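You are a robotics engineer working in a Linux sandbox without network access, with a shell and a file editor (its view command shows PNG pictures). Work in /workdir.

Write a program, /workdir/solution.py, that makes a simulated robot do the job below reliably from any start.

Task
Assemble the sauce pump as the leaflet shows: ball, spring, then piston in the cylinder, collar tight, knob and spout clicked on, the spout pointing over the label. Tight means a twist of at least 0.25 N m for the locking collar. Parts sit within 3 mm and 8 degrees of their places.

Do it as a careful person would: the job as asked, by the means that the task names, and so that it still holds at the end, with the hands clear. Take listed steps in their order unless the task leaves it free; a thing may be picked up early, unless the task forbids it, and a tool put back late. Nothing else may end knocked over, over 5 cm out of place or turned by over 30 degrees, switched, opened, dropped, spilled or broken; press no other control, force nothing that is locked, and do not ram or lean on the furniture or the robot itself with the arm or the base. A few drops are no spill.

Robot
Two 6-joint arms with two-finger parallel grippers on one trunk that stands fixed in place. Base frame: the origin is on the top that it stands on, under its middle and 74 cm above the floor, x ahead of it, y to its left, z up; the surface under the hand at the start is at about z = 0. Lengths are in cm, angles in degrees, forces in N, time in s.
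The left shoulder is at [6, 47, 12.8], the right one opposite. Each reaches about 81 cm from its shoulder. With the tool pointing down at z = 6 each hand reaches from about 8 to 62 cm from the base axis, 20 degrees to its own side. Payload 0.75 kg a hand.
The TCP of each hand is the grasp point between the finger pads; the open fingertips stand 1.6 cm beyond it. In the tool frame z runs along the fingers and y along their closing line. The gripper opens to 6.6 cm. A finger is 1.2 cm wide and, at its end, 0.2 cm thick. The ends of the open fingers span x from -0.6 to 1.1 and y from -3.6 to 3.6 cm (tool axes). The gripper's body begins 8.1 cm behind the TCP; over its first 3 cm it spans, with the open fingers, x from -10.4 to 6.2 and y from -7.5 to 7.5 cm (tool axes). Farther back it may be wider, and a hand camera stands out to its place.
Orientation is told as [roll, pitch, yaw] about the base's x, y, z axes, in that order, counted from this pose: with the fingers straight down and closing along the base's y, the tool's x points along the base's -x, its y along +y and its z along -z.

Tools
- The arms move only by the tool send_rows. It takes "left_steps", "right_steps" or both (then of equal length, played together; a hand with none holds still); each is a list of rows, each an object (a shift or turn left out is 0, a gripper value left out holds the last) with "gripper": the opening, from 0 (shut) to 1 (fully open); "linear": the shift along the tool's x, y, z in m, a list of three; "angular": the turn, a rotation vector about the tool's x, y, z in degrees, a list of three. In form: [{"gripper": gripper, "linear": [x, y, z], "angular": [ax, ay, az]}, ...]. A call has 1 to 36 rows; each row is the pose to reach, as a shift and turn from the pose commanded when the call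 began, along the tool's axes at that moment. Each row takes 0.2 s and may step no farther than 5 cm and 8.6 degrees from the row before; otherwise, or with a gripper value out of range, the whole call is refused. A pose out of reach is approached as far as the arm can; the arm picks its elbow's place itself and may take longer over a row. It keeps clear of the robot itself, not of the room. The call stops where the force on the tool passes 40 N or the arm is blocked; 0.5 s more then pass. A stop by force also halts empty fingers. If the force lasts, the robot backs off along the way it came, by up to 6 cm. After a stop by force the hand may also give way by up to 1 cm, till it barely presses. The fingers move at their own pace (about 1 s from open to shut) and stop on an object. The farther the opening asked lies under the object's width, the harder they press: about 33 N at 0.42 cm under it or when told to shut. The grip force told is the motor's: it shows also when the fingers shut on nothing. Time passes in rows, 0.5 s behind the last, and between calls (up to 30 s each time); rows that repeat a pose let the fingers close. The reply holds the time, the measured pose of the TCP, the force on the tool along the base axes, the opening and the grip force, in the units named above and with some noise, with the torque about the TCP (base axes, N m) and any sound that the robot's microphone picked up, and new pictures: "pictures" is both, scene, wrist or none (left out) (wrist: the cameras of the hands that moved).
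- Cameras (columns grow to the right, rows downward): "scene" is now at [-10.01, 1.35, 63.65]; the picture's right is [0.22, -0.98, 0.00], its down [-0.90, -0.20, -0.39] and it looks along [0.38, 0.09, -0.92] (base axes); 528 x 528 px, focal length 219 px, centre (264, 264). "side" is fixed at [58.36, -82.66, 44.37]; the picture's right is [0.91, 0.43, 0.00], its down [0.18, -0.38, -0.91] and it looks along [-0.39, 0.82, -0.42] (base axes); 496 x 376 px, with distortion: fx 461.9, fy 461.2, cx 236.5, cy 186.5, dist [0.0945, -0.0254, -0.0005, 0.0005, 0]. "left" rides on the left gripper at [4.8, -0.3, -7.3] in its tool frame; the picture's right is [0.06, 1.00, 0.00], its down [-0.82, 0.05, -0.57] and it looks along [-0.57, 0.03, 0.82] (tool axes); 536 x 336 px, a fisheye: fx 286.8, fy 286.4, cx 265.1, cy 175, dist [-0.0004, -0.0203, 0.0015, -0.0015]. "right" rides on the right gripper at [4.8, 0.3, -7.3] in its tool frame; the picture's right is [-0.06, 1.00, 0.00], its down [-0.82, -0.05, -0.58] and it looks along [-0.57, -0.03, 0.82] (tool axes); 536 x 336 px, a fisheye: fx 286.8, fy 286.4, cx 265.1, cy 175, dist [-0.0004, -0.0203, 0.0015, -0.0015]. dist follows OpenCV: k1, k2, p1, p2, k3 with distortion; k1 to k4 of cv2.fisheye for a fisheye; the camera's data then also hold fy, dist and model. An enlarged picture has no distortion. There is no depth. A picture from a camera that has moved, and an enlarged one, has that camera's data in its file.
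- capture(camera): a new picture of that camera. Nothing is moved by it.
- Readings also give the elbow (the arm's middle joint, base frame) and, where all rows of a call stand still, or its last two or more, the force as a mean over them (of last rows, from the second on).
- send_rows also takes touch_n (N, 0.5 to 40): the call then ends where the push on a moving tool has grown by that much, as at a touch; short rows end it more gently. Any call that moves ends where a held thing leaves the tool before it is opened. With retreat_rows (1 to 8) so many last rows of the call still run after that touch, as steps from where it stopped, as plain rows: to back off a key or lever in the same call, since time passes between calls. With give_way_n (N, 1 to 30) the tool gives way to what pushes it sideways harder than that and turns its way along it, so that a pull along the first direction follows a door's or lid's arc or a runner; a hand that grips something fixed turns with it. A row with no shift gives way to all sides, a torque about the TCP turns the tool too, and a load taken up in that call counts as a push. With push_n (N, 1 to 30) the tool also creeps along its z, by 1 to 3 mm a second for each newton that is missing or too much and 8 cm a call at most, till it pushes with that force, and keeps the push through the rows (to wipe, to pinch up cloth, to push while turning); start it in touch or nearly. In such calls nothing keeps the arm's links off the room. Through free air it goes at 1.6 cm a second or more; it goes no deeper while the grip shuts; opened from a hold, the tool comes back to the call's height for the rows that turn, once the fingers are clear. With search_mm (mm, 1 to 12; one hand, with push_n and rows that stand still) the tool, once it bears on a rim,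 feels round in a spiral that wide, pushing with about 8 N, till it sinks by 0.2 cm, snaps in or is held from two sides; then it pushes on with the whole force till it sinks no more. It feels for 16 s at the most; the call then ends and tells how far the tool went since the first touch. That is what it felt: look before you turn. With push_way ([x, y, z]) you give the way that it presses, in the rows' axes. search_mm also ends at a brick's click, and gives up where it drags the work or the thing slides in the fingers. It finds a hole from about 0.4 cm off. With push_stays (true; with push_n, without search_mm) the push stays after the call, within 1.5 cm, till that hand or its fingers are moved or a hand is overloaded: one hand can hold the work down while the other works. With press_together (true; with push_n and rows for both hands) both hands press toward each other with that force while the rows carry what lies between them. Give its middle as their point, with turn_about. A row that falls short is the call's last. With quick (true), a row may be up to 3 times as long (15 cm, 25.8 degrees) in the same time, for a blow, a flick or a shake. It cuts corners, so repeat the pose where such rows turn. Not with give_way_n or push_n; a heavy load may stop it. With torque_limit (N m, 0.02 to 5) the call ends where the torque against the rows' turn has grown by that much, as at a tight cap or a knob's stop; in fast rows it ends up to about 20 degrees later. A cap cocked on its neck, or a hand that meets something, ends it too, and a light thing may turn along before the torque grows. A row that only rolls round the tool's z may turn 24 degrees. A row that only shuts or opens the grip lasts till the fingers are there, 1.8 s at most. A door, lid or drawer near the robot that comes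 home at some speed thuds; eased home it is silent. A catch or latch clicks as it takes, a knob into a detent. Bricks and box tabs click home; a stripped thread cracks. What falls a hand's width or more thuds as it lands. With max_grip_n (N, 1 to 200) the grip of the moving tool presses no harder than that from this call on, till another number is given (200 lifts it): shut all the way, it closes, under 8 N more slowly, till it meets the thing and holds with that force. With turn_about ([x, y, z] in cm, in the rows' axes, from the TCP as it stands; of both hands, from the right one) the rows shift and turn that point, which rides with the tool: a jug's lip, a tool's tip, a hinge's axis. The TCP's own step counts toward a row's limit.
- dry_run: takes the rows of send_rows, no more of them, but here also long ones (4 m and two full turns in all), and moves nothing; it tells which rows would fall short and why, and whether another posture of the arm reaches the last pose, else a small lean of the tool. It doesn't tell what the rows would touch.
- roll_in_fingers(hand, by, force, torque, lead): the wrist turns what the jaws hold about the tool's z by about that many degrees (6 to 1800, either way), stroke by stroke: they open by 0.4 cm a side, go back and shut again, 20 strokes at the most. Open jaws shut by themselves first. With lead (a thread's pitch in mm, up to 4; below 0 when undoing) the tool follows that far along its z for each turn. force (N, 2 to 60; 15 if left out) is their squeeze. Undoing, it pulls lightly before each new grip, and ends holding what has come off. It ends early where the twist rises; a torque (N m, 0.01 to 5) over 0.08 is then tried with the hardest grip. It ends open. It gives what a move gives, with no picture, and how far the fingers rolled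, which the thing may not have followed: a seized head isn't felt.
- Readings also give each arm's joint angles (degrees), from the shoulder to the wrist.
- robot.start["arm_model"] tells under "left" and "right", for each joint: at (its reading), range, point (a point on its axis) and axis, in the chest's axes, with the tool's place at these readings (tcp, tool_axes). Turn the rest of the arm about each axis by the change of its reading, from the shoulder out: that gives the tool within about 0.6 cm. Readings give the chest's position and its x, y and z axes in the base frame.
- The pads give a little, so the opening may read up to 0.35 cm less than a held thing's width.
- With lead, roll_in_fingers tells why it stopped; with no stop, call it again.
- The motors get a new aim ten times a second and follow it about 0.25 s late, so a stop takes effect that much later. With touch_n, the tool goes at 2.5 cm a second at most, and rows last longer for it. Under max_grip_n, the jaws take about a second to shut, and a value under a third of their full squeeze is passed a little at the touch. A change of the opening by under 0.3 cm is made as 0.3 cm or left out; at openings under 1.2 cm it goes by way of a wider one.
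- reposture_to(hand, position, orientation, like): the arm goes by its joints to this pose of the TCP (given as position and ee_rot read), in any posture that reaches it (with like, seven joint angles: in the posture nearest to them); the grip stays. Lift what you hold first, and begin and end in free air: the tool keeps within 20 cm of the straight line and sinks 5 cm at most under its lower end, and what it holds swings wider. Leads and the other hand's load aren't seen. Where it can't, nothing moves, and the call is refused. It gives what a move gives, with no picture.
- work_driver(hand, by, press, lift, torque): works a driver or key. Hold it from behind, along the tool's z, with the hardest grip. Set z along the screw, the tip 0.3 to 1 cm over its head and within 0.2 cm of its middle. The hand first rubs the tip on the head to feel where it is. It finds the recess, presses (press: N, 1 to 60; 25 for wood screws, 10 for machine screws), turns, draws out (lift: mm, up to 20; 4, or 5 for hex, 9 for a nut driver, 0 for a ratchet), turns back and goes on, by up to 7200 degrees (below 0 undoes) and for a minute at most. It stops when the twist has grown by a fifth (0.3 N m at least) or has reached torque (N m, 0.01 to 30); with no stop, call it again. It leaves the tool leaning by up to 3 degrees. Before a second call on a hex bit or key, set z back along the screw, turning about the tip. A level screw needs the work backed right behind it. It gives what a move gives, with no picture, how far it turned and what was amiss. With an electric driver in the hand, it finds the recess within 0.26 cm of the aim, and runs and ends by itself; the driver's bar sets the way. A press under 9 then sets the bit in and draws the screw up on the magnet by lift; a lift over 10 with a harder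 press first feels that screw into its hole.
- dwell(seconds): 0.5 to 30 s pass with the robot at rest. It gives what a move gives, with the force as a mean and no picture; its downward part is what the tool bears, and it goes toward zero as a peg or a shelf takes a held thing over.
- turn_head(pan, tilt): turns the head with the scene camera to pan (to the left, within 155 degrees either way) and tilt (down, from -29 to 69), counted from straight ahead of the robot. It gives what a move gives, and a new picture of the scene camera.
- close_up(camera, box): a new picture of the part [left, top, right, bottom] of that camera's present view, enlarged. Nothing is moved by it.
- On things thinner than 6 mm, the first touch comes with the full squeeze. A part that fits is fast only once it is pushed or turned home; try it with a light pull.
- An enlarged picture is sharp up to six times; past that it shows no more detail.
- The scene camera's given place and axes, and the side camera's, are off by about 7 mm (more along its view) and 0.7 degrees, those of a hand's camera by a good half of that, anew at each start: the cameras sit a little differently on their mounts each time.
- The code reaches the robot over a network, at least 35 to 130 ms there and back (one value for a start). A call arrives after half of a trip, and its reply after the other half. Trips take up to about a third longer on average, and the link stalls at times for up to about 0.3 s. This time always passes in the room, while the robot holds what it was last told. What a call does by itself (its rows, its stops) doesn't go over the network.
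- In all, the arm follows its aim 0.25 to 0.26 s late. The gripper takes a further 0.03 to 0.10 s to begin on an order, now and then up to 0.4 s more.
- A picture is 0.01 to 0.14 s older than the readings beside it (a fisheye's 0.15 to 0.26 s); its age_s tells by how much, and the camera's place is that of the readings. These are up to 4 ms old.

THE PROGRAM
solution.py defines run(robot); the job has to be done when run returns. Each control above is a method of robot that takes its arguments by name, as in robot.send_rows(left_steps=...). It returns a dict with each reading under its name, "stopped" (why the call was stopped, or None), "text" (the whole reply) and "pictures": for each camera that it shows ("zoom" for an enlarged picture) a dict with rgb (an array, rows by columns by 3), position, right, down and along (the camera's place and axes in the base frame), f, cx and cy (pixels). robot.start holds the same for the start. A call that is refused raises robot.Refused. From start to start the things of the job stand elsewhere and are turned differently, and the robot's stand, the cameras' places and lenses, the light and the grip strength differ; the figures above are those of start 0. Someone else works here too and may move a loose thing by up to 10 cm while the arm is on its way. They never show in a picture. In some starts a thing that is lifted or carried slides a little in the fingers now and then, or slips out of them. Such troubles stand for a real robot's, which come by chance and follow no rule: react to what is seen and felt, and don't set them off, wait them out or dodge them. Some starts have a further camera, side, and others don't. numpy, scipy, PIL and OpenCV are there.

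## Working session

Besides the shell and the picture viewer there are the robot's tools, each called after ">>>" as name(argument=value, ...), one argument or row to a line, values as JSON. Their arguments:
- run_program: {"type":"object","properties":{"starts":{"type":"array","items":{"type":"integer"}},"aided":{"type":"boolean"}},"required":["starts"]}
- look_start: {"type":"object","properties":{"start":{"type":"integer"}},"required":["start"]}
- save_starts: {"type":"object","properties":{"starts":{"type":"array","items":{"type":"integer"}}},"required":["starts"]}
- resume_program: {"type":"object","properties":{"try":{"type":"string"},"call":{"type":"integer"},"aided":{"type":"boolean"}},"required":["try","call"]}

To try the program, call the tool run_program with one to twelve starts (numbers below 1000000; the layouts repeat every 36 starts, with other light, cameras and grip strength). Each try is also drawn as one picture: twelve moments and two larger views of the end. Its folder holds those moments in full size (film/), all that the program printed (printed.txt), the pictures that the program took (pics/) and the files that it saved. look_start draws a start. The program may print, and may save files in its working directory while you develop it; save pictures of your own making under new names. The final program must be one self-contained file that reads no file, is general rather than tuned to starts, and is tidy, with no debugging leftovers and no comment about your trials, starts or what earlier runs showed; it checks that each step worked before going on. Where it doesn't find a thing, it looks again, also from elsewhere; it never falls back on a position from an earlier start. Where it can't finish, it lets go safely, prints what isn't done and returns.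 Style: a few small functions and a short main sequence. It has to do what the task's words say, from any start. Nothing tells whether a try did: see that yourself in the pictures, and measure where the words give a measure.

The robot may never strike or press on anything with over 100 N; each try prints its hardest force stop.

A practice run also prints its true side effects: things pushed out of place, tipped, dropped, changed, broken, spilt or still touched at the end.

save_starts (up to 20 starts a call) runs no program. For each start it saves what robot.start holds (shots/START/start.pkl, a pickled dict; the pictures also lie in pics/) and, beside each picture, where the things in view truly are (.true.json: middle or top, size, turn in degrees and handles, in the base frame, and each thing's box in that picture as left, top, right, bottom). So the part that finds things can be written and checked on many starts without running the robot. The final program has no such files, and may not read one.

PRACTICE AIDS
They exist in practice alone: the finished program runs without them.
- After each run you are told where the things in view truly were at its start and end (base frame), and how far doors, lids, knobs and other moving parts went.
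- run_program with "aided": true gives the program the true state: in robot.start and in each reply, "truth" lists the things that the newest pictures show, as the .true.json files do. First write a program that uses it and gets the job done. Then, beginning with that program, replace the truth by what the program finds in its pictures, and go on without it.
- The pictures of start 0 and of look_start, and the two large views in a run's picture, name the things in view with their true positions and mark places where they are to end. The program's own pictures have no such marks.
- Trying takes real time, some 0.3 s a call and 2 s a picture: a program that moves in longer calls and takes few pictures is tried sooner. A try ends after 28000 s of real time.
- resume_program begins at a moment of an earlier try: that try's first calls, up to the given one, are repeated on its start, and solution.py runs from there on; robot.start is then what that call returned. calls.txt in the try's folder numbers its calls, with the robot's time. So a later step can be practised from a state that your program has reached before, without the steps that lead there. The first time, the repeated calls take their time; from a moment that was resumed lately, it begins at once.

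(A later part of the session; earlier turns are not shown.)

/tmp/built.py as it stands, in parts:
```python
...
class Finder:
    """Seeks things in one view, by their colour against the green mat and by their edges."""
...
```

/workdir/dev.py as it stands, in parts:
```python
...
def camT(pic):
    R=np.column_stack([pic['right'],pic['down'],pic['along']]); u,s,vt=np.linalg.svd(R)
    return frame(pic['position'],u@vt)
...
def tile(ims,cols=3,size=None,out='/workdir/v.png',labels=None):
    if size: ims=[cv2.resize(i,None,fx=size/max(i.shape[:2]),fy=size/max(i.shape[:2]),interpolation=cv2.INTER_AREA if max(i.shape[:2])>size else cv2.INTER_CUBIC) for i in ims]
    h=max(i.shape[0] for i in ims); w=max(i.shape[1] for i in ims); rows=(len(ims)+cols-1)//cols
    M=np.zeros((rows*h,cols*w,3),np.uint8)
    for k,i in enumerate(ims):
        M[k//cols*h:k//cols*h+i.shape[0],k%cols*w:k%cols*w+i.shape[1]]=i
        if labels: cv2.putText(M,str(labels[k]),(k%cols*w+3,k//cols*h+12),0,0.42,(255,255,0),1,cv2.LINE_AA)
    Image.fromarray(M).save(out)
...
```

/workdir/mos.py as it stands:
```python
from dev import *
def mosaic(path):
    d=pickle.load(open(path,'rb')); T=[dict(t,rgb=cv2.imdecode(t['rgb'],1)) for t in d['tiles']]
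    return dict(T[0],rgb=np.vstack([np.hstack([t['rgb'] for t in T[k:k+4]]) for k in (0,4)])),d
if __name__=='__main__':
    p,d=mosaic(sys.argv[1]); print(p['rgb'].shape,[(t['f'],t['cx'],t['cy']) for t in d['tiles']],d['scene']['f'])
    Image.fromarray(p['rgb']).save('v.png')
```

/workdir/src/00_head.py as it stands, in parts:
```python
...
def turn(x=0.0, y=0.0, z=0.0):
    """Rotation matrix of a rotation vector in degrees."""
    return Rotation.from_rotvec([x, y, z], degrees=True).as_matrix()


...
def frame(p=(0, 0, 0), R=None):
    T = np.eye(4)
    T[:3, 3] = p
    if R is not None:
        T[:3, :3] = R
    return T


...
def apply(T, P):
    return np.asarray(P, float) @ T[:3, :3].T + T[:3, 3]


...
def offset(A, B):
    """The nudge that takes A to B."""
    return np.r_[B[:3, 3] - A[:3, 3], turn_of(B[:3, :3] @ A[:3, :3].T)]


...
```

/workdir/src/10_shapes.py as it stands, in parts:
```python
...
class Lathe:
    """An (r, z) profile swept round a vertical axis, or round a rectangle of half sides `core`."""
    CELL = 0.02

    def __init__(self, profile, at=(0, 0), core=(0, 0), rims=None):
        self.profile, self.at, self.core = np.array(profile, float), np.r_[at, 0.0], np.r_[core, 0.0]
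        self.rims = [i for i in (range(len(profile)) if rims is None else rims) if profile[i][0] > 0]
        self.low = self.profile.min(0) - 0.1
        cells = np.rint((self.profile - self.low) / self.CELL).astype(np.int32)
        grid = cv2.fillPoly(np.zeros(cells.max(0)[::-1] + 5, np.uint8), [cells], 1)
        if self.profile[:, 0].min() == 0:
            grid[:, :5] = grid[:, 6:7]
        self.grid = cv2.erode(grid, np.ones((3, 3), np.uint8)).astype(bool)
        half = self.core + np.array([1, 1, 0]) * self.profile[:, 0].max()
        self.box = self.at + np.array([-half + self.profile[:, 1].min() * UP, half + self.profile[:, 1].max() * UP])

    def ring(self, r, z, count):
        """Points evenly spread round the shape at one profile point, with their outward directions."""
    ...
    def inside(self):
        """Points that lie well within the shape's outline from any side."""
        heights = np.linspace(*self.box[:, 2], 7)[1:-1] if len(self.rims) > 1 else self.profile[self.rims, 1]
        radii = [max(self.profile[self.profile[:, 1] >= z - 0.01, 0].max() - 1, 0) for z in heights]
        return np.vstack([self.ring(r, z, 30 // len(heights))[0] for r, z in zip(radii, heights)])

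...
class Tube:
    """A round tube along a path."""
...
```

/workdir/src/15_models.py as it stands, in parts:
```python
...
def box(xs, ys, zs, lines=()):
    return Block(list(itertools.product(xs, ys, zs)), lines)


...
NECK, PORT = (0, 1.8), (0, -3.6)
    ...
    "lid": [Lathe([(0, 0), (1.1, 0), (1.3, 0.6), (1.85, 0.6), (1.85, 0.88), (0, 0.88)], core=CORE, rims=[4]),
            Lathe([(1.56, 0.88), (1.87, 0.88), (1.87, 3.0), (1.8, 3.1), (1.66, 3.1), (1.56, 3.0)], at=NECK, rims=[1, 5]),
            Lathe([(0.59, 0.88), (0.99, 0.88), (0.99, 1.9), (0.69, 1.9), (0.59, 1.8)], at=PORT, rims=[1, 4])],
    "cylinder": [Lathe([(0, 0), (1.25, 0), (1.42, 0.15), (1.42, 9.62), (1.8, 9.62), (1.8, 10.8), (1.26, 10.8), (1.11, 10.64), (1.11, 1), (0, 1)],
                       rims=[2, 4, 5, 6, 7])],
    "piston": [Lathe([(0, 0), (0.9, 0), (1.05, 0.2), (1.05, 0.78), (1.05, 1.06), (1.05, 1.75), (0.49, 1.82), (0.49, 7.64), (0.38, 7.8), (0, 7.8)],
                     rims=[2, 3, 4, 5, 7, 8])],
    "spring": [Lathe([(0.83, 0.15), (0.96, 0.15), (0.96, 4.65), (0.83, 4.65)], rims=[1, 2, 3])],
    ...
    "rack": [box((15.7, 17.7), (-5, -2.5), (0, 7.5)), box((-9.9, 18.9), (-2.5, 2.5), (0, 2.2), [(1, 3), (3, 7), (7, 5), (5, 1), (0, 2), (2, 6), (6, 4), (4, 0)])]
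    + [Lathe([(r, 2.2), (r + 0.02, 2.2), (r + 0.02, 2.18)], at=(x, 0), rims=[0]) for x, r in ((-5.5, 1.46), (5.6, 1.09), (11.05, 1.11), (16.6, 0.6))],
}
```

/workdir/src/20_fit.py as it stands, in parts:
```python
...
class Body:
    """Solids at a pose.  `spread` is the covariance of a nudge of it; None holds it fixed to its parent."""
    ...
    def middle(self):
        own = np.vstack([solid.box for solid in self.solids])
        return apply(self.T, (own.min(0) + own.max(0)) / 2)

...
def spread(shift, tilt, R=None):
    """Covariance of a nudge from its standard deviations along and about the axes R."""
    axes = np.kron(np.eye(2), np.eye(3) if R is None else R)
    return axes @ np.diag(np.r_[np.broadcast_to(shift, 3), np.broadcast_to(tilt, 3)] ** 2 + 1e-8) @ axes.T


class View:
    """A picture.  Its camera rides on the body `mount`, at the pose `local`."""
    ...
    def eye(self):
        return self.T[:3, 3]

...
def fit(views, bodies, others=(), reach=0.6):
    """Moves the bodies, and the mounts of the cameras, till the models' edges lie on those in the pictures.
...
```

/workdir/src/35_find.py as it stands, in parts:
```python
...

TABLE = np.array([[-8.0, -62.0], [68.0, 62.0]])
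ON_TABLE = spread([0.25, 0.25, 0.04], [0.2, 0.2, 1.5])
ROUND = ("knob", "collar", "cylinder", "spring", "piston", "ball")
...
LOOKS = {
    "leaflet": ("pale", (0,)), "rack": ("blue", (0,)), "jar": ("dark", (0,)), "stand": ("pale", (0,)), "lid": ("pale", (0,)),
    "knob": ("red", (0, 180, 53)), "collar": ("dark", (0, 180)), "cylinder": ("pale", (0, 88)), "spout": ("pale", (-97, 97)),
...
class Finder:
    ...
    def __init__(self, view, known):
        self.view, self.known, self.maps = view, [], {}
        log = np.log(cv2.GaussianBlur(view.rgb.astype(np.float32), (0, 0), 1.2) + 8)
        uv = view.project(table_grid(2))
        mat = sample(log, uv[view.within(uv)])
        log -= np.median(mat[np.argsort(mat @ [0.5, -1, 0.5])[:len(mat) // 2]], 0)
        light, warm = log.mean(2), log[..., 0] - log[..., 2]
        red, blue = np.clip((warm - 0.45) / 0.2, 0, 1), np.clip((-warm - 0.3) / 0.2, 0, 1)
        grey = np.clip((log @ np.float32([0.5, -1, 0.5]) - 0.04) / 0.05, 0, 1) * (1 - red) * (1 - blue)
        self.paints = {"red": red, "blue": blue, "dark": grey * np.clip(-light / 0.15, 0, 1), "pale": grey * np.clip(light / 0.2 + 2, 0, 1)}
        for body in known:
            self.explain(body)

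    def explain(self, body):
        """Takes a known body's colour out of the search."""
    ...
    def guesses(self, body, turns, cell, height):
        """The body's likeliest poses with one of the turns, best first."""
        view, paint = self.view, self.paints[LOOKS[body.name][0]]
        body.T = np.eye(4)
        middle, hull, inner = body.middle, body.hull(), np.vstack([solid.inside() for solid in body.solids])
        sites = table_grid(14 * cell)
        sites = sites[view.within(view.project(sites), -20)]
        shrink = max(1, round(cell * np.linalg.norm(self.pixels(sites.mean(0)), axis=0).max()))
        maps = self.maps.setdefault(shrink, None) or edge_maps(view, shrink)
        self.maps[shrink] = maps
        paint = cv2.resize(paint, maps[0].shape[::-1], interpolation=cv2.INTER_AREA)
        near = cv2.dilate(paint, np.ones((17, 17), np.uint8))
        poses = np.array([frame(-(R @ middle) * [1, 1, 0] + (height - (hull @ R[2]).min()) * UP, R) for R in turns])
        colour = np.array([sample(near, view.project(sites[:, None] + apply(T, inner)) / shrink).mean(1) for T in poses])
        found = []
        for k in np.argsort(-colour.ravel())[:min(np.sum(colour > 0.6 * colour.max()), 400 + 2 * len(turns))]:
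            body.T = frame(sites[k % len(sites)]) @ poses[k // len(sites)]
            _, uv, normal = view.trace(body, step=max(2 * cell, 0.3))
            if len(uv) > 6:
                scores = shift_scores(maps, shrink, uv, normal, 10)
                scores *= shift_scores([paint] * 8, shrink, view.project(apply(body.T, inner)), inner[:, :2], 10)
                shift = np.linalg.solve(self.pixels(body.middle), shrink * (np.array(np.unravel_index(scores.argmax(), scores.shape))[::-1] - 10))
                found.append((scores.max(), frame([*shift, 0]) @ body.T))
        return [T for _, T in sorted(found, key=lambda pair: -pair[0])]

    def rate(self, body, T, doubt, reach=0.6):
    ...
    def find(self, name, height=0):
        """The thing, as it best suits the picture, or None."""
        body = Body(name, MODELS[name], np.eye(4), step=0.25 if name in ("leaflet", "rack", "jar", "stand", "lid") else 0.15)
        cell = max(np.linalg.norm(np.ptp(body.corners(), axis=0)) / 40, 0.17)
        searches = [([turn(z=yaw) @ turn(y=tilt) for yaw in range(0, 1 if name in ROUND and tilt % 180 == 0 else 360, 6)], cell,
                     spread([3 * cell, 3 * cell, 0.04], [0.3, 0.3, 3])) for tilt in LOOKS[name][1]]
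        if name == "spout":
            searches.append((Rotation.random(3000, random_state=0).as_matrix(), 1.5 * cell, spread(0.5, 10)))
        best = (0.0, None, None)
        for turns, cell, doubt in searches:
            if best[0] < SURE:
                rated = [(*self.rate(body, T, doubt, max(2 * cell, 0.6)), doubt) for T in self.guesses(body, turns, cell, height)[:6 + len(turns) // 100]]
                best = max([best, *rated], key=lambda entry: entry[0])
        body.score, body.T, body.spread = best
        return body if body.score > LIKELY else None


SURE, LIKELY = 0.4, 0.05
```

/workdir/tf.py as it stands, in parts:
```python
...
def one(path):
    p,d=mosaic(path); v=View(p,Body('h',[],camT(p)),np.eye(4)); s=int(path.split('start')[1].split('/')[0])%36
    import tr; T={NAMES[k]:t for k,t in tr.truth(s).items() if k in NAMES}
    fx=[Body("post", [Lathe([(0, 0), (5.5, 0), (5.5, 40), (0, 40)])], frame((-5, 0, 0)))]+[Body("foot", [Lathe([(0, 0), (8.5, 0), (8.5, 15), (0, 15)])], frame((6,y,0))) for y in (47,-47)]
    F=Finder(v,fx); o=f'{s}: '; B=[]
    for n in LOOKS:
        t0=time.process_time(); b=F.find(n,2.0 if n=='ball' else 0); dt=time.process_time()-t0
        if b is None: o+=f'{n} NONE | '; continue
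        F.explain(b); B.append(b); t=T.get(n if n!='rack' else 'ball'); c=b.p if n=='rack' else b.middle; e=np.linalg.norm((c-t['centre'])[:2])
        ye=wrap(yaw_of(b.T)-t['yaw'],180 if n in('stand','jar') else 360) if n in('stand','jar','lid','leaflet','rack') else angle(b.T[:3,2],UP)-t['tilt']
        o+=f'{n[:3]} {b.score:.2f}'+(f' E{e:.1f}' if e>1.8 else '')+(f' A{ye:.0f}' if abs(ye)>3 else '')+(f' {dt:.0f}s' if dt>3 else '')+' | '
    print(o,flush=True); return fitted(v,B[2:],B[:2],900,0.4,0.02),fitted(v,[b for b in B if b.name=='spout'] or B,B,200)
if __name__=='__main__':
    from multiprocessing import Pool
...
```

View /workdir/v0.png

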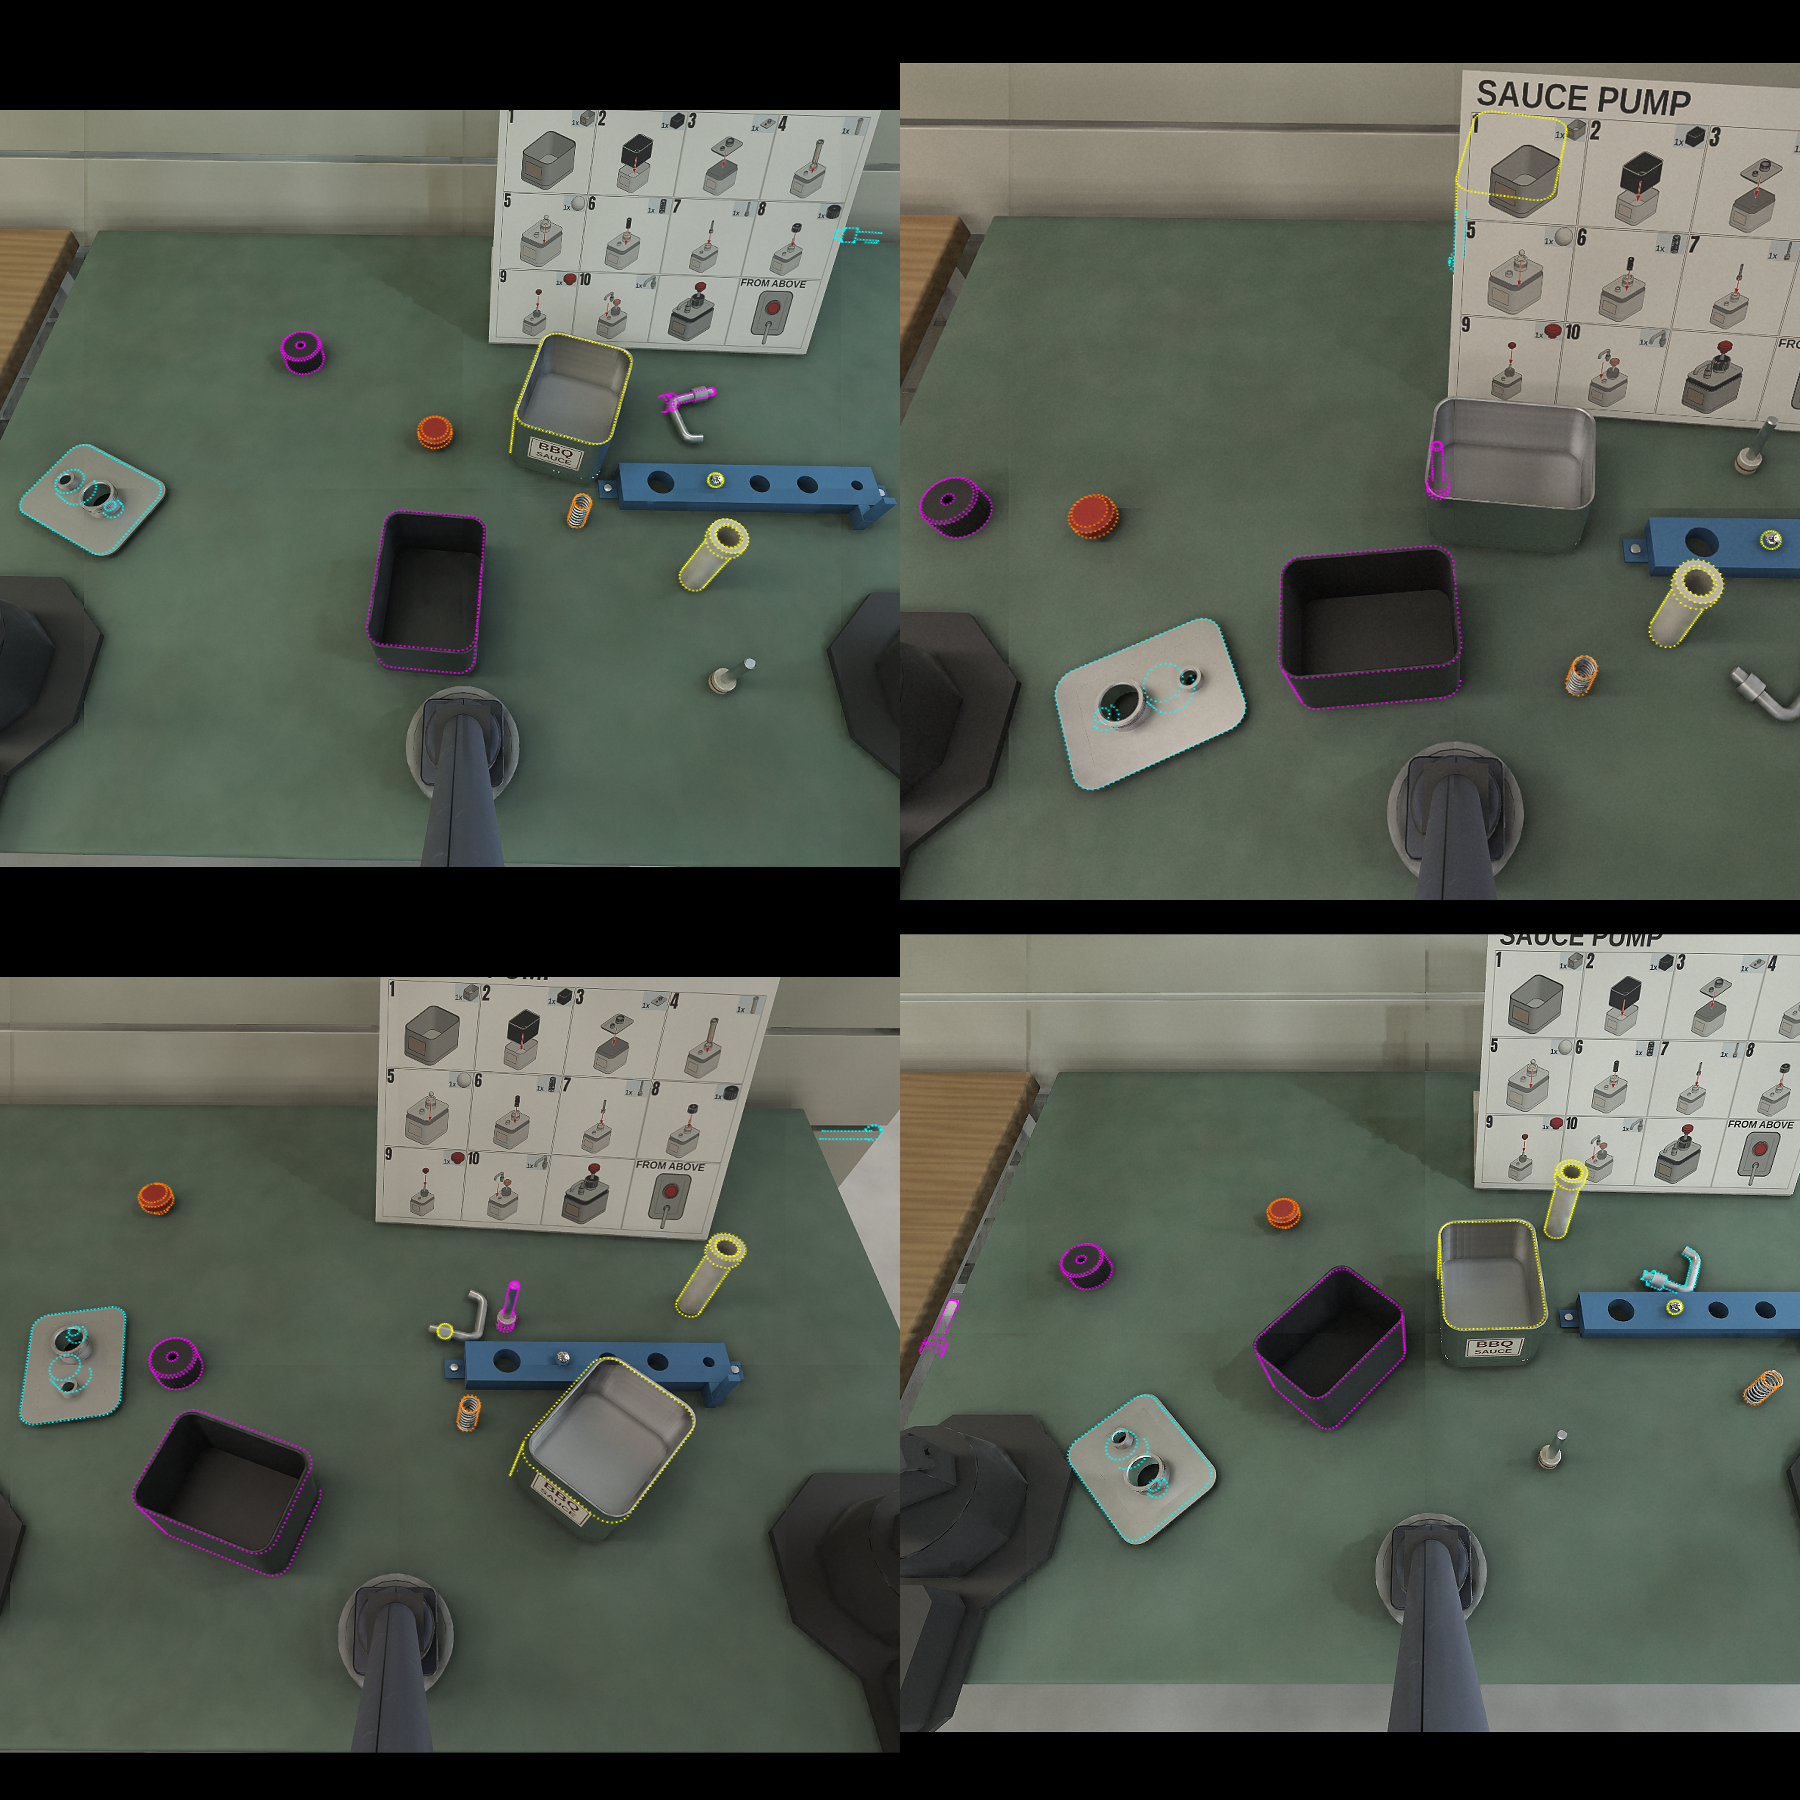

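```bash
cd /workdir && cat > ed.py <<'EOF'
def sub(f,a,b):
    f='/workdir/'+f; s=open(f).read(); assert s.count(a)==1,(f,a,s.count(a)); open(f,'w').write(s.replace(a,b))
EOF
python3 - <<'EOF'
from ed import sub
sub('src/10_shapes.py','''        return np.vstack([self.ring(r, z, 30 // len(heights))[0] for r, z in zip(radii, heights)])''','''        return np.vstack([self.ring(r, z, 0 if self.at.any() else 30 // len(heights))[0] for r, z in zip(radii, heights)])''')
f='src/35_find.py'
sub(f,'''        self.paints = {"red": red, "blue": blue, "dark": grey * np.clip(-light / 0.15, 0, 1), "pale": grey * np.clip(light / 0.2 + 2, 0, 1)}
''','''        pale, dark = grey * np.clip(light / 0.2 + 2, 0, 1), grey * np.clip(-light / 0.15, 0, 1)
        green = cv2.erode((grey + red + blue < 0.1).astype(np.uint8), np.ones((11, 11), np.uint8))
        outlines = [c for c in cv2.findContours(green, cv2.RETR_EXTERNAL, cv2.CHAIN_APPROX_SIMPLE)[0] if cv2.contourArea(c) > 0.01 * green.size]
        on_mat = cv2.fillConvexPoly(0 * green, cv2.convexHull(np.vstack(outlines)), 1) if outlines else green
        self.paints = {"white": pale, "red": red * on_mat, "blue": blue * on_mat, "dark": dark * on_mat, "pale": pale * on_mat}
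''')
sub(f,'"leaflet": ("pale", (0,))','"leaflet": ("white", (0,))')
sub(f,'''        searches = [([turn(z=yaw) @ turn(y=tilt) for yaw in range(0, 1 if name in ROUND and tilt % 180 == 0 else 360, 6)], cell,
''','''        yaws = range(-150, -29, 6) if name == "leaflet" else range(0, 360, 6)
        searches = [([turn(z=yaw) @ turn(y=tilt) for yaw in ((0,) if name in ROUND and tilt % 180 == 0 else yaws)], cell,
''')
sub(f,'''                best = max([best, *rated], key=lambda entry: entry[0])''','''                DEBUG.append((name, [(round(r[0], 2), np.round(apply(r[1], body.local[:3, :3].T @ (body.middle - body.p)))[:2].tolist()) for r in sorted(rated, key=lambda e: -e[0])]))
                best = max([best, *rated], key=lambda entry: entry[0])''')
sub(f,'SURE, LIKELY = 0.4, 0.05','SURE, LIKELY, DEBUG = 0.3, 0.05, []')
sub('tf.py','''    fx=[Body("post", [Lathe([(0, 0), (5.5, 0), (5.5, 40), (0, 40)])], frame((-5, 0, 0)))]+[Body("foot", [Lathe([(0, 0), (8.5, 0), (8.5, 15), (0, 15)])], frame((6,y,0))) for y in (47,-47)]''',
'''    drum=lambda r,h: Lathe([(0,0),(r,0),(r,h),(0,h)])
    fx=[Body("post", [drum(6,3),Tube([(0,0,0),(-12,0,45)],3.5)], np.eye(4))]+[Body("foot", [drum(12.3,1.5),drum(8.5,15)], frame((6,y,0))) for y in (47,-47)]''')
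sub('tf.py',"+(f' {dt:.0f}s' if dt>3 else '')+' | '","+(f' {dt:.0f}s' if dt>3 else '')+f'/{max([r for m,L in DEBUG if m==n for r,q in L if np.linalg.norm(q-b.middle[:2])>3],default=0):.2f} | '; DEBUG.clear()")
sub('tf.py','if e>1.8','if e>2.8')
EOF
export OMP_NUM_THREADS=1 OPENBLAS_NUM_THREADS=1; time python3 tf.py runs/029_start*/d.pkl
```

```text
1: lea 0.81/0.41 | rac 0.64/0.00 | jar 0.70/0.00 | sta 0.77/0.00 | lid 0.78/0.00 | kno 0.75/0.00 | col 0.72/0.00 | cyl 0.64/0.12 | spo 0.39/0.00 | spr 0.67/0.26 | pis 0.20 E12.7 A95/0.15 | bal 0.42 E8.8/0.41 | 
0: lea 0.69/0.00 | rac 0.68/0.00 | jar 0.70/0.00 | sta 0.19 E51.5 A79/0.00 | lid 0.33 E59.7 A-83/0.28 | kno 0.72/0.00 | col 0.74/0.00 | cyl 0.68/0.10 | spo 0.34/0.00 | spr 0.65/0.18 | pis 0.32 E29.1 A95/0.24 | bal 0.59/0.42 | 
10: lea 0.65/0.00 | rac 0.47/0.00 | jar 0.51/0.00 | sta 0.43/0.00 | lid 0.76/0.00 | kno 0.72/0.00 | col 0.71/0.15 | cyl 0.70/0.00 | spo 0.38/0.00 | spr 0.58/0.24 | pis 0.44/0.00 | bal 0.47/0.20 | 
11: lea 0.51/0.00 | rac 0.62/0.00 | jar 0.67/0.00 | sta 0.69/0.17 | lid 0.40/0.00 | kno 0.74/0.00 | col 0.76/0.00 | cyl 0.44/0.11 | spo 0.53/0.00 | spr 0.65/0.28 | pis 0.43 E64.2 A95/0.43 | bal 0.50/0.15 | 
2: lea 0.88/0.00 | rac 0.57/0.00 | jar 0.65/0.00 | sta 0.76/0.00 | lid 0.79/0.00 | kno 0.75/0.00 | col 0.67/0.05 | cyl 0.60/0.13 | spo 0.42/0.00 | spr 0.70/0.23 | pis 0.17 A95/0.04 | bal 0.47/0.20 | 
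3: lea 0.82/0.00 | rac 0.64/0.00 | jar 0.65/0.00 | sta 0.71/0.18 | lid 0.70/0.00 | kno 0.76/0.00 | col 0.70/0.00 | cyl 0.71/0.00 | spo 0.40/0.00 | spr 0.60/0.18 | pis 0.18 A95/0.02 | bal 0.40/0.22 | 
4: lea 0.85/0.00 | rac 0.71/0.00 | jar 0.71/0.00 | sta 0.84/0.16 | lid 0.78/0.00 | kno 0.76/0.00 | col 0.72/0.11 | cyl 0.76/0.00 | spo 0.40/0.00 | spr 0.57/0.24 | pis 0.20 E2.9 A95/0.16 | bal 0.45/0.18 | 
6: lea 0.85/0.13 | rac 0.64/0.00 | jar 0.68/0.00 | sta 0.88/0.00 | lid 0.69/0.00 | kno 0.74/0.00 | col 0.65/0.13 | cyl 0.48/0.00 | spo 0.50/0.00 | spr 0.64/0.15 | pis 0.57 E90.0 A95/0.19 | bal 0.42/0.39 | 
7: lea 0.83/0.00 | rac 0.66/0.00 | jar 0.80/0.00 | sta 0.78/0.14 | lid 0.69/0.00 | kno 0.73/0.00 | col 0.70/0.05 | cyl 0.67/0.10 | spo 0.42/0.00 | spr 0.66/0.00 | pis 0.21 A95/0.10 | bal 0.46/0.19 | 
5: lea 0.67/0.11 | rac 0.55/0.00 | jar 0.58/0.00 | sta 0.92/0.00 | lid 0.72/0.00 | kno 0.78/0.00 | col 0.73/0.08 | cyl 0.38/0.13 | spo 0.43 22s/0.29 | spr 0.29 E31.2/0.24 | pis 0.15 E32.2/0.04 | bal 0.26/0.19 | 
9: lea 0.75/0.00 | rac 0.63/0.41 | jar 0.69/0.00 | sta 0.67/0.00 | lid 0.73/0.00 | kno 0.74/0.00 | col 0.66/0.00 | cyl 0.66/0.10 | spo 0.45/0.00 | spr 0.63/0.16 | pis 0.39 E36.6 A95/0.13 | bal 0.50/0.22 | 
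8: lea 0.64/0.26 | rac 0.55/0.00 | jar 0.67/0.00 | sta 0.89/0.00 | lid 0.71/0.00 | kno 0.69/0.00 | col 0.70/0.00 | cyl 0.74/0.00 | spo 0.20 A41 21s/0.12 | spr 0.68/0.00 | pis 0.18/0.07 | bal 0.40/0.37 | 
real	2m45.307s
user	3m33.451s
sys	0m1.018s
```

View /workdir/v.png

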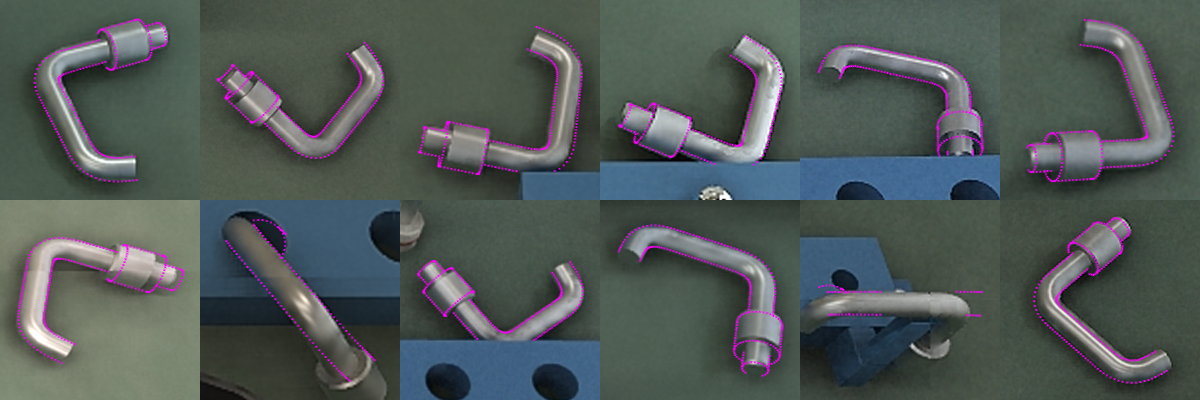

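```bash
cd /workdir && cat > t1.py <<'EOF'
from mos import *
ims=[]
for s in (0,6,11,5):
    p,d=mosaic(f'runs/029_start{s}/d.pkl'); v=View(p,Body('h',[],camT(p)),np.eye(4))
    F=Finder(v,[]); P=F.paints
    ims.append((np.dstack([P['pale'],P['white']*0.5+0.5*P['pale'],P['blue']+P['dark']*0.5])*255).clip(0,255).astype(np.uint8))
tile(ims,2,900)
EOF
python3 t1.py
```

```text
(no output)
```

View /workdir/v.png

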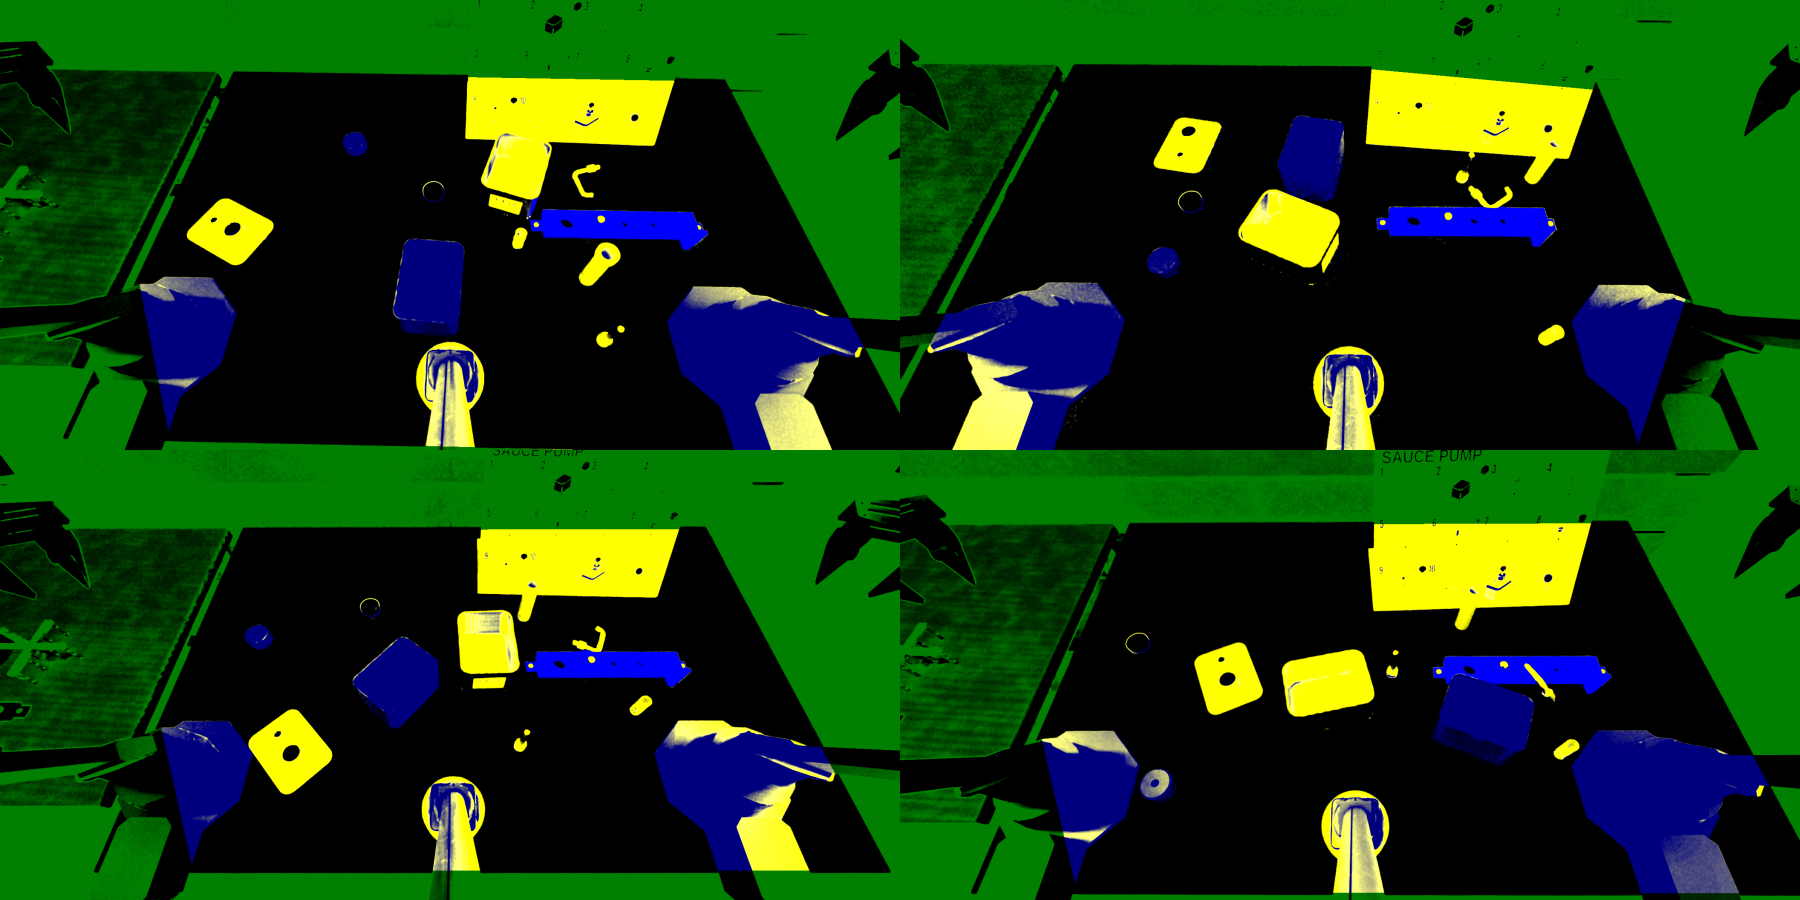

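```bash
cd /workdir && python3 - <<'EOF'
from ed import sub
f='src/10_shapes.py'
sub(f,'''    """An (r, z) profile swept round a vertical axis, or round a rectangle of half sides `core`."""''','''    """An (r, z) profile swept round a vertical axis, or round a rectangle of half sides `core`.

    `rims` are the profile's points that show as edges; `plain` tells whether its colour can be relied on.
    """''')
sub(f,'core=(0, 0), rims=None):','core=(0, 0), rims=None, plain=True):')
sub(f,'''        self.rims = [''','''        self.plain = plain
        self.rims = [''')
sub(f,'0 if self.at.any() else 30 // len(heights)','self.plain * 30 // len(heights)')
f='src/15_models.py'
sub(f,'at=NECK, rims=[1, 5])','at=NECK, rims=[1, 5], plain=False)')
sub(f,'at=PORT, rims=[1, 4])','at=PORT, rims=[1, 4], plain=False)')
sub(f,'at=(x, 0), rims=[0])','at=(x, 0), rims=[0], plain=False)')
sub(f,'''(1.05, 1.75), (0.49, 1.82), (0.49, 7.64), (0.38, 7.8), (0, 7.8)],
                     rims=[2, 3, 4, 5, 7, 8])],''','''(1.05, 1.75), (0, 1.8)], rims=[2, 3, 4, 5]),
               Lathe([(0, 1.7), (0.49, 1.8), (0.49, 7.64), (0.38, 7.8), (0, 7.8)], rims=[2, 3], plain=False)],''')
sub('src/35_find.py','TABLE = np.array([[-8.0, -62.0], [68.0, 62.0]])','TABLE = np.array([[-5.0, -62.0], [68.0, 62.0]])')
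sub('tf.py','Body("foot", [drum(12.3,1.5),drum(8.5,15)], frame((6,y,0)))','Body("foot", [drum(12.3,1.5),drum(8.5,15),box((-20,0),(-6,6),(0,10)),Tube([(0,0,12.8),(-4,0,39)],4.5)], frame((6,y,0)))')
sub('tf.py',"; DEBUG.clear()","; (print(n,DEBUG) if e>2.8 else 0); DEBUG.clear()")
EOF
export OMP_NUM_THREADS=1 OPENBLAS_NUM_THREADS=1; time python3 tf.py runs/029_start{0,1,2,6,9,11}/d.pkl | cut -c1-700
```

```text
0: lea 0.70/0.14 | rac 0.68/0.00 | jar 0.70/0.00 | sta 0.70/0.00 | lid 0.48/0.00 | kno 0.72/0.00 | col 0.74/0.00 | cyl 0.68/0.10 | spo 0.34/0.00 | spr 0.65/0.18 | pis 0.58/0.45 | bal 0.58/0.22 | 
1: lea 0.81/0.00 | rac 0.64/0.00 | jar 0.70/0.00 | sta 0.73/0.00 | lid 0.78/0.00 | kno 0.75/0.00 | col 0.72/0.00 | cyl 0.64/0.09 | spo 0.39/0.00 | spr 0.67/0.26 | pis 0.59/0.00 | bal 0.41/0.18 | 
6: lea 0.85/0.00 | rac 0.64/0.00 | jar 0.67/0.00 | sta 0.88/0.00 | lid 0.69/0.00 | kno 0.74/0.00 | col 0.65/0.01 | cyl 0.48/0.00 | spo 0.50/0.00 | spr 0.64/0.21 | pis 0.59/0.00 | bal 0.42/0.18 | 
2: lea 0.88/0.00 | rac 0.57/0.00 | jar 0.65/0.00 | sta 0.76/0.00 | lid 0.79/0.00 | kno 0.75/0.00 | col 0.67/0.00 | cyl 0.60/0.07 | spo 0.42/0.00 | spr 0.70/0.23 | pis 0.63/0.00 | bal 0.47/0.20 | 
9: lea 0.75/0.00 | rac 0.63/0.00 | jar 0.69/0.00 | sta 0.67/0.00 | lid 0.73/0.00 | kno 0.74/0.00 | col 0.66/0.03 | cyl 0.66/0.10 | spo 0.45/0.00 | spr 0.63/0.15 | pis 0.62/0.21 | bal 0.51/0.33 | 
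leaflet [('leaflet', [(np.float32(0.63), [60.0, -29.0]), (np.float32(0.62), [60.0, -29.0]), (np.float32(0.41), [60.0, -29.0]), (np.float32(0.3), [60.0, -33.0]), (np.float32(0.25), [60.0, -28.0]), (np.float32(0.17), [58.0, -28.0])])]
11: lea 0.63 E3.2/0.30 | rac 0.62/0.00 | jar 0.66/0.00 | sta 0.67/0.00 | lid 0.40/0.00 | kno 0.74/0.00 | col 0.76/0.00 | cyl 0.49/0.00 | spo 0.53/0.00 | spr 0.65/0.28 | pis 0.53/0.15 | bal 0.50/0.15 | 
real	1m4.233s
user	1m20.876s
sys	0m0.719s
```

```bash
cd /workdir && python3 - <<'EOF'
from ed import sub
f='src/35_find.py'
sub(f,'''        return [T for _, T in sorted(found, key=lambda pair: -pair[0])]
''','''        best = []
        for _, T in sorted(found, key=lambda pair: -pair[0]):
            if len(best) < 8 + len(turns) // 100 and all(np.abs(apply(T, hull) - apply(other, hull)).max() > 3 * cell for other in best):
                best.append(T)
        return best
''')
sub(f,'self.guesses(body, turns, cell, height)[:6 + len(turns) // 100]]','self.guesses(body, turns, cell, height)]')
sub(f,'"stand": ("pale", (0,)), "lid": ("pale", (0,)),','"lid": ("pale", (0,)), "stand": ("pale", (0,)),')
sub('tf.py','''F.explain(b); B.append(b);''','''F.explain(b); B.append(b)
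        if n=='stand':
            v.mount.spread=spread(0.9,0.7); h0=v.T; fit([v],B[1:],B[:1]); v.mount.spread=None; o+=f'HEAD{offset(h0,v.T)} {[round(x.match,2) for x in B[1:]]}'
        if n=='spout': pickle.dump((v.T,[(x.name,x.T) for x in B]),open(path[:-5]+'found.pkl','wb'))
       ''')
EOF
export OMP_NUM_THREADS=1 OPENBLAS_NUM_THREADS=1; time python3 tf.py runs/029_start*/d.pkl | cut -c1-400
```

```text
0: lea 0.70/0.52 | rac 0.67/0.41 | jar 0.70/0.00 | lid 0.48/0.00 | HEAD[ 0.42  0.31 -1.11 -0.3   0.09  0.03] [0.84, 0.84, 0.74, 0.79]sta 0.70/0.19 | kno 0.72/0.00 | col 0.74/0.06 | cyl 0.69/0.11 | spo 0.35/0.33 | spr 0.66/0.18 | pis 0.61/0.45 | bal 0.57/0.30 | 
1: lea 0.81/0.48 | rac 0.64/0.33 | jar 0.70/0.00 | lid 0.78/0.33 | HEAD[ 0.15  0.02  0.17 -0.05  0.26  0.01] [0.77, 0.83, 0.78, 0.71]sta 0.77/0.00 | kno 0.75/0.00 | col 0.72/0.12 | cyl 0.64/0.08 | spo 0.42/0.18 | spr 0.66/0.26 | pis 0.59/0.13 | bal 0.41/0.20 | 
10: lea 0.65/0.13 | rac 0.46/0.08 | jar 0.49/0.00 | lid 0.76/0.38 | HEAD[-0.04 -0.07  1.27 -0.08  0.37  0.01] [0.77, 0.83, 0.76, 0.6]sta 0.43/0.00 | kno 0.74/0.00 | col 0.72/0.06 | cyl 0.73/0.12 | spo 0.40/0.21 | spr 0.57/0.26 | pis 0.59/0.18 | bal 0.49/0.17 | 
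leaflet [('leaflet', [(np.float32(0.63), [60.0, -29.0]), (np.float32(0.41), [60.0, -29.0]), (np.float32(0.3), [60.0, -34.0]), (np.float32(0.25), [60.0, -28.0]), (np.float32(0.2), [61.0, -29.0]), (np.float32(0.17), [58.0, -28.0]), (np.float32(0.13), [56.0, -29.0]), (np.float32(0.07), [35.0, -67.0])])]
11: lea 0.63 E3.2/0.30 | rac 0.62/0.37 | jar 0.66/0.00 | lid 0.40/0.00 | HEAD[ 0.81  0.08 -1.51 -0.09  0.54 -0.03] [0.82, 0.73, 0.81, 0.88]sta 0.67/0.00 | kno 0.75/0.00 | col 0.77/0.01 | cyl 0.49/0.11 | spo 0.51/0.00 | spr 0.71/0.29 | pis 0.59/0.19 | bal 0.46/0.15 | 
2: lea 0.88/0.18 | rac 0.57/0.34 | jar 0.66/0.00 | lid 0.80/0.00 | HEAD[ 0.13 -0.25  0.93  0.39  0.54 -0.04] [0.77, 0.8, 0.81, 0.92]sta 0.76/0.00 | kno 0.75/0.00 | col 0.67/0.05 | cyl 0.65/0.10 | spo 0.41/0.00 | spr 0.69/0.26 | pis 0.63/0.21 | bal 0.47/0.20 | 
3: lea 0.82/0.17 | rac 0.64/0.37 | jar 0.66/0.00 | lid 0.61/0.00 | HEAD[ 0.66  0.11 -0.08 -0.14  0.78 -0.02] [0.81, 0.77, 0.72, 0.85]sta 0.71/0.14 | kno 0.75/0.00 | col 0.70/0.04 | cyl 0.71/0.21 | spo 0.36/0.18 | spr 0.55/0.23 | pis 0.57/0.00 | bal 0.40/0.16 | 
4: lea 0.84/0.44 | rac 0.71/0.41 | jar 0.70/0.00 | lid 0.78/0.28 | HEAD[ 0.28  0.04  0.48 -0.03  0.52  0.02] [0.88, 0.92, 0.79, 0.89]sta 0.87/0.00 | kno 0.76/0.00 | col 0.73/0.04 | cyl 0.76/0.07 | spo 0.40/0.00 | spr 0.56/0.24 | pis 0.66/0.17 | bal 0.45/0.20 | 
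spout [('spout', [(np.float32(0.25), [48.0, -31.0]), (np.float32(0.25), [47.0, -14.0]), (np.float32(0.16), [42.0, -28.0]), (np.float32(0.15), [47.0, -9.0]), (np.float32(0.15), [25.0, -33.0]), (np.float32(0.03), [28.0, -38.0]), (np.float32(0.01), [29.0, -38.0]), (0, [48.0, -39.0])]), ('spout', [(np.float32(0.33), [47.0, -8.0]), (np.float32(0.26), [48.0, -43.0]), (np.float32(0.22), [48.0, -31.0]), (
spring [('spring', [(np.float32(0.2), [27.0, -8.0]), (np.float32(0.19), [12.0, -36.0]), (np.float32(0.18), [11.0, -35.0]), (np.float32(0.15), [12.0, -36.0]), (np.float32(0.14), [29.0, -29.0]), (np.float32(0.11), [44.0, -28.0]), (np.float32(0.1), [23.0, -36.0]), (np.float32(0.05), [27.0, -17.0])]), ('spring', [(np.float32(0.33), [44.0, -29.0]), (np.float32(0.31), [25.0, -36.0]), (np.float32(0.3), [
ball [('ball', [(np.float32(0.46), [23.0, -35.0]), (np.float32(0.46), [28.0, -33.0]), (np.float32(0.32), [11.0, -35.0]), (np.float32(0.27), [28.0, -29.0]), (np.float32(0.21), [43.0, -35.0]), (np.float32(0.19), [25.0, -35.0]), (np.float32(0.19), [27.0, -16.0]), (np.float32(0.17), [44.0, -45.0])])]
5: lea 0.67/0.51 | rac 0.55/0.25 | jar 0.58/0.00 | lid 0.72/0.00 | HEAD[-0.01 -0.18  0.49  0.29  0.18 -0.02] [0.8, 0.7, 0.75, 0.85]sta 0.93/0.00 | kno 0.79/0.00 | col 0.74/0.02 | cyl 0.47/0.11 | spo 0.33 E33.6 A54 3s/0.26 | spr 0.33 E32.8 A90/0.31 | pis 0.66/0.27 | bal 0.46 E9.3/0.46 | 
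6: lea 0.85/0.31 | rac 0.64/0.40 | jar 0.67/0.00 | lid 0.69/0.17 | HEAD[ 0.31  0.22  0.24 -0.31  0.38  0.03] [0.76, 0.71, 0.71, 0.92]sta 0.88/0.00 | kno 0.74/0.00 | col 0.65/0.01 | cyl 0.48/0.11 | spo 0.50/0.00 | spr 0.64/0.24 | pis 0.59/0.15 | bal 0.42/0.18 | 
7: lea 0.83/0.14 | rac 0.66/0.40 | jar 0.80/0.00 | lid 0.68/0.31 | HEAD[ 0.22  0.16 -0.58 -0.2   0.    0.02] [0.82, 0.84, 0.74, 0.87]sta 0.78/0.00 | kno 0.72/0.00 | col 0.71/0.03 | cyl 0.66/0.09 | spo 0.41/0.00 | spr 0.67/0.21 | pis 0.61/0.23 | bal 0.45/0.18 | 
9: lea 0.75/0.48 | rac 0.57/0.00 | jar 0.69/0.00 | lid 0.72/0.12 | HEAD[ 0.41  0.02 -0.99  0.17  0.22 -0.01] [0.79, 0.79, 0.76, 0.78]sta 0.69/0.00 | kno 0.74/0.00 | col 0.66/0.05 | cyl 0.66/0.10 | spo 0.42/0.34 | spr 0.63/0.28 | pis 0.64/0.29 | bal 0.48/0.33 | 
spout [('spout', [(np.float32(0.22), [38.0, -42.0]), (np.float32(0.21), [38.0, -42.0]), (np.float32(0.19), [39.0, -42.0]), (np.float32(0.17), [39.0, -42.0]), (np.float32(0.15), [44.0, -23.0]), (np.float32(0.12), [44.0, -24.0]), (np.float32(0.0), [25.0, -45.0]), (np.float32(0.0), [25.0, -47.0])]), ('spout', [(np.float32(0.28), [44.0, -23.0]), (np.float32(0.23), [39.0, -43.0]), (np.float32(0.22), [4
8: lea 0.61/0.36 | rac 0.55/0.36 | jar 0.68/0.00 | lid 0.71/0.00 | HEAD[ 0.19  0.21 -0.57 -0.25  0.02 -0.  ] [0.79, 0.69, 0.77, 0.83]sta 0.89/0.00 | kno 0.68/0.02 | col 0.70/0.02 | cyl 0.75/0.28 | spo 0.39 E17.1 A47 22s/0.37 | spr 0.69/0.24 | pis 0.65/0.20 | bal 0.39/0.32 | 
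real	2m42.457s
user	3m23.595s
sys	0m1.118s
```

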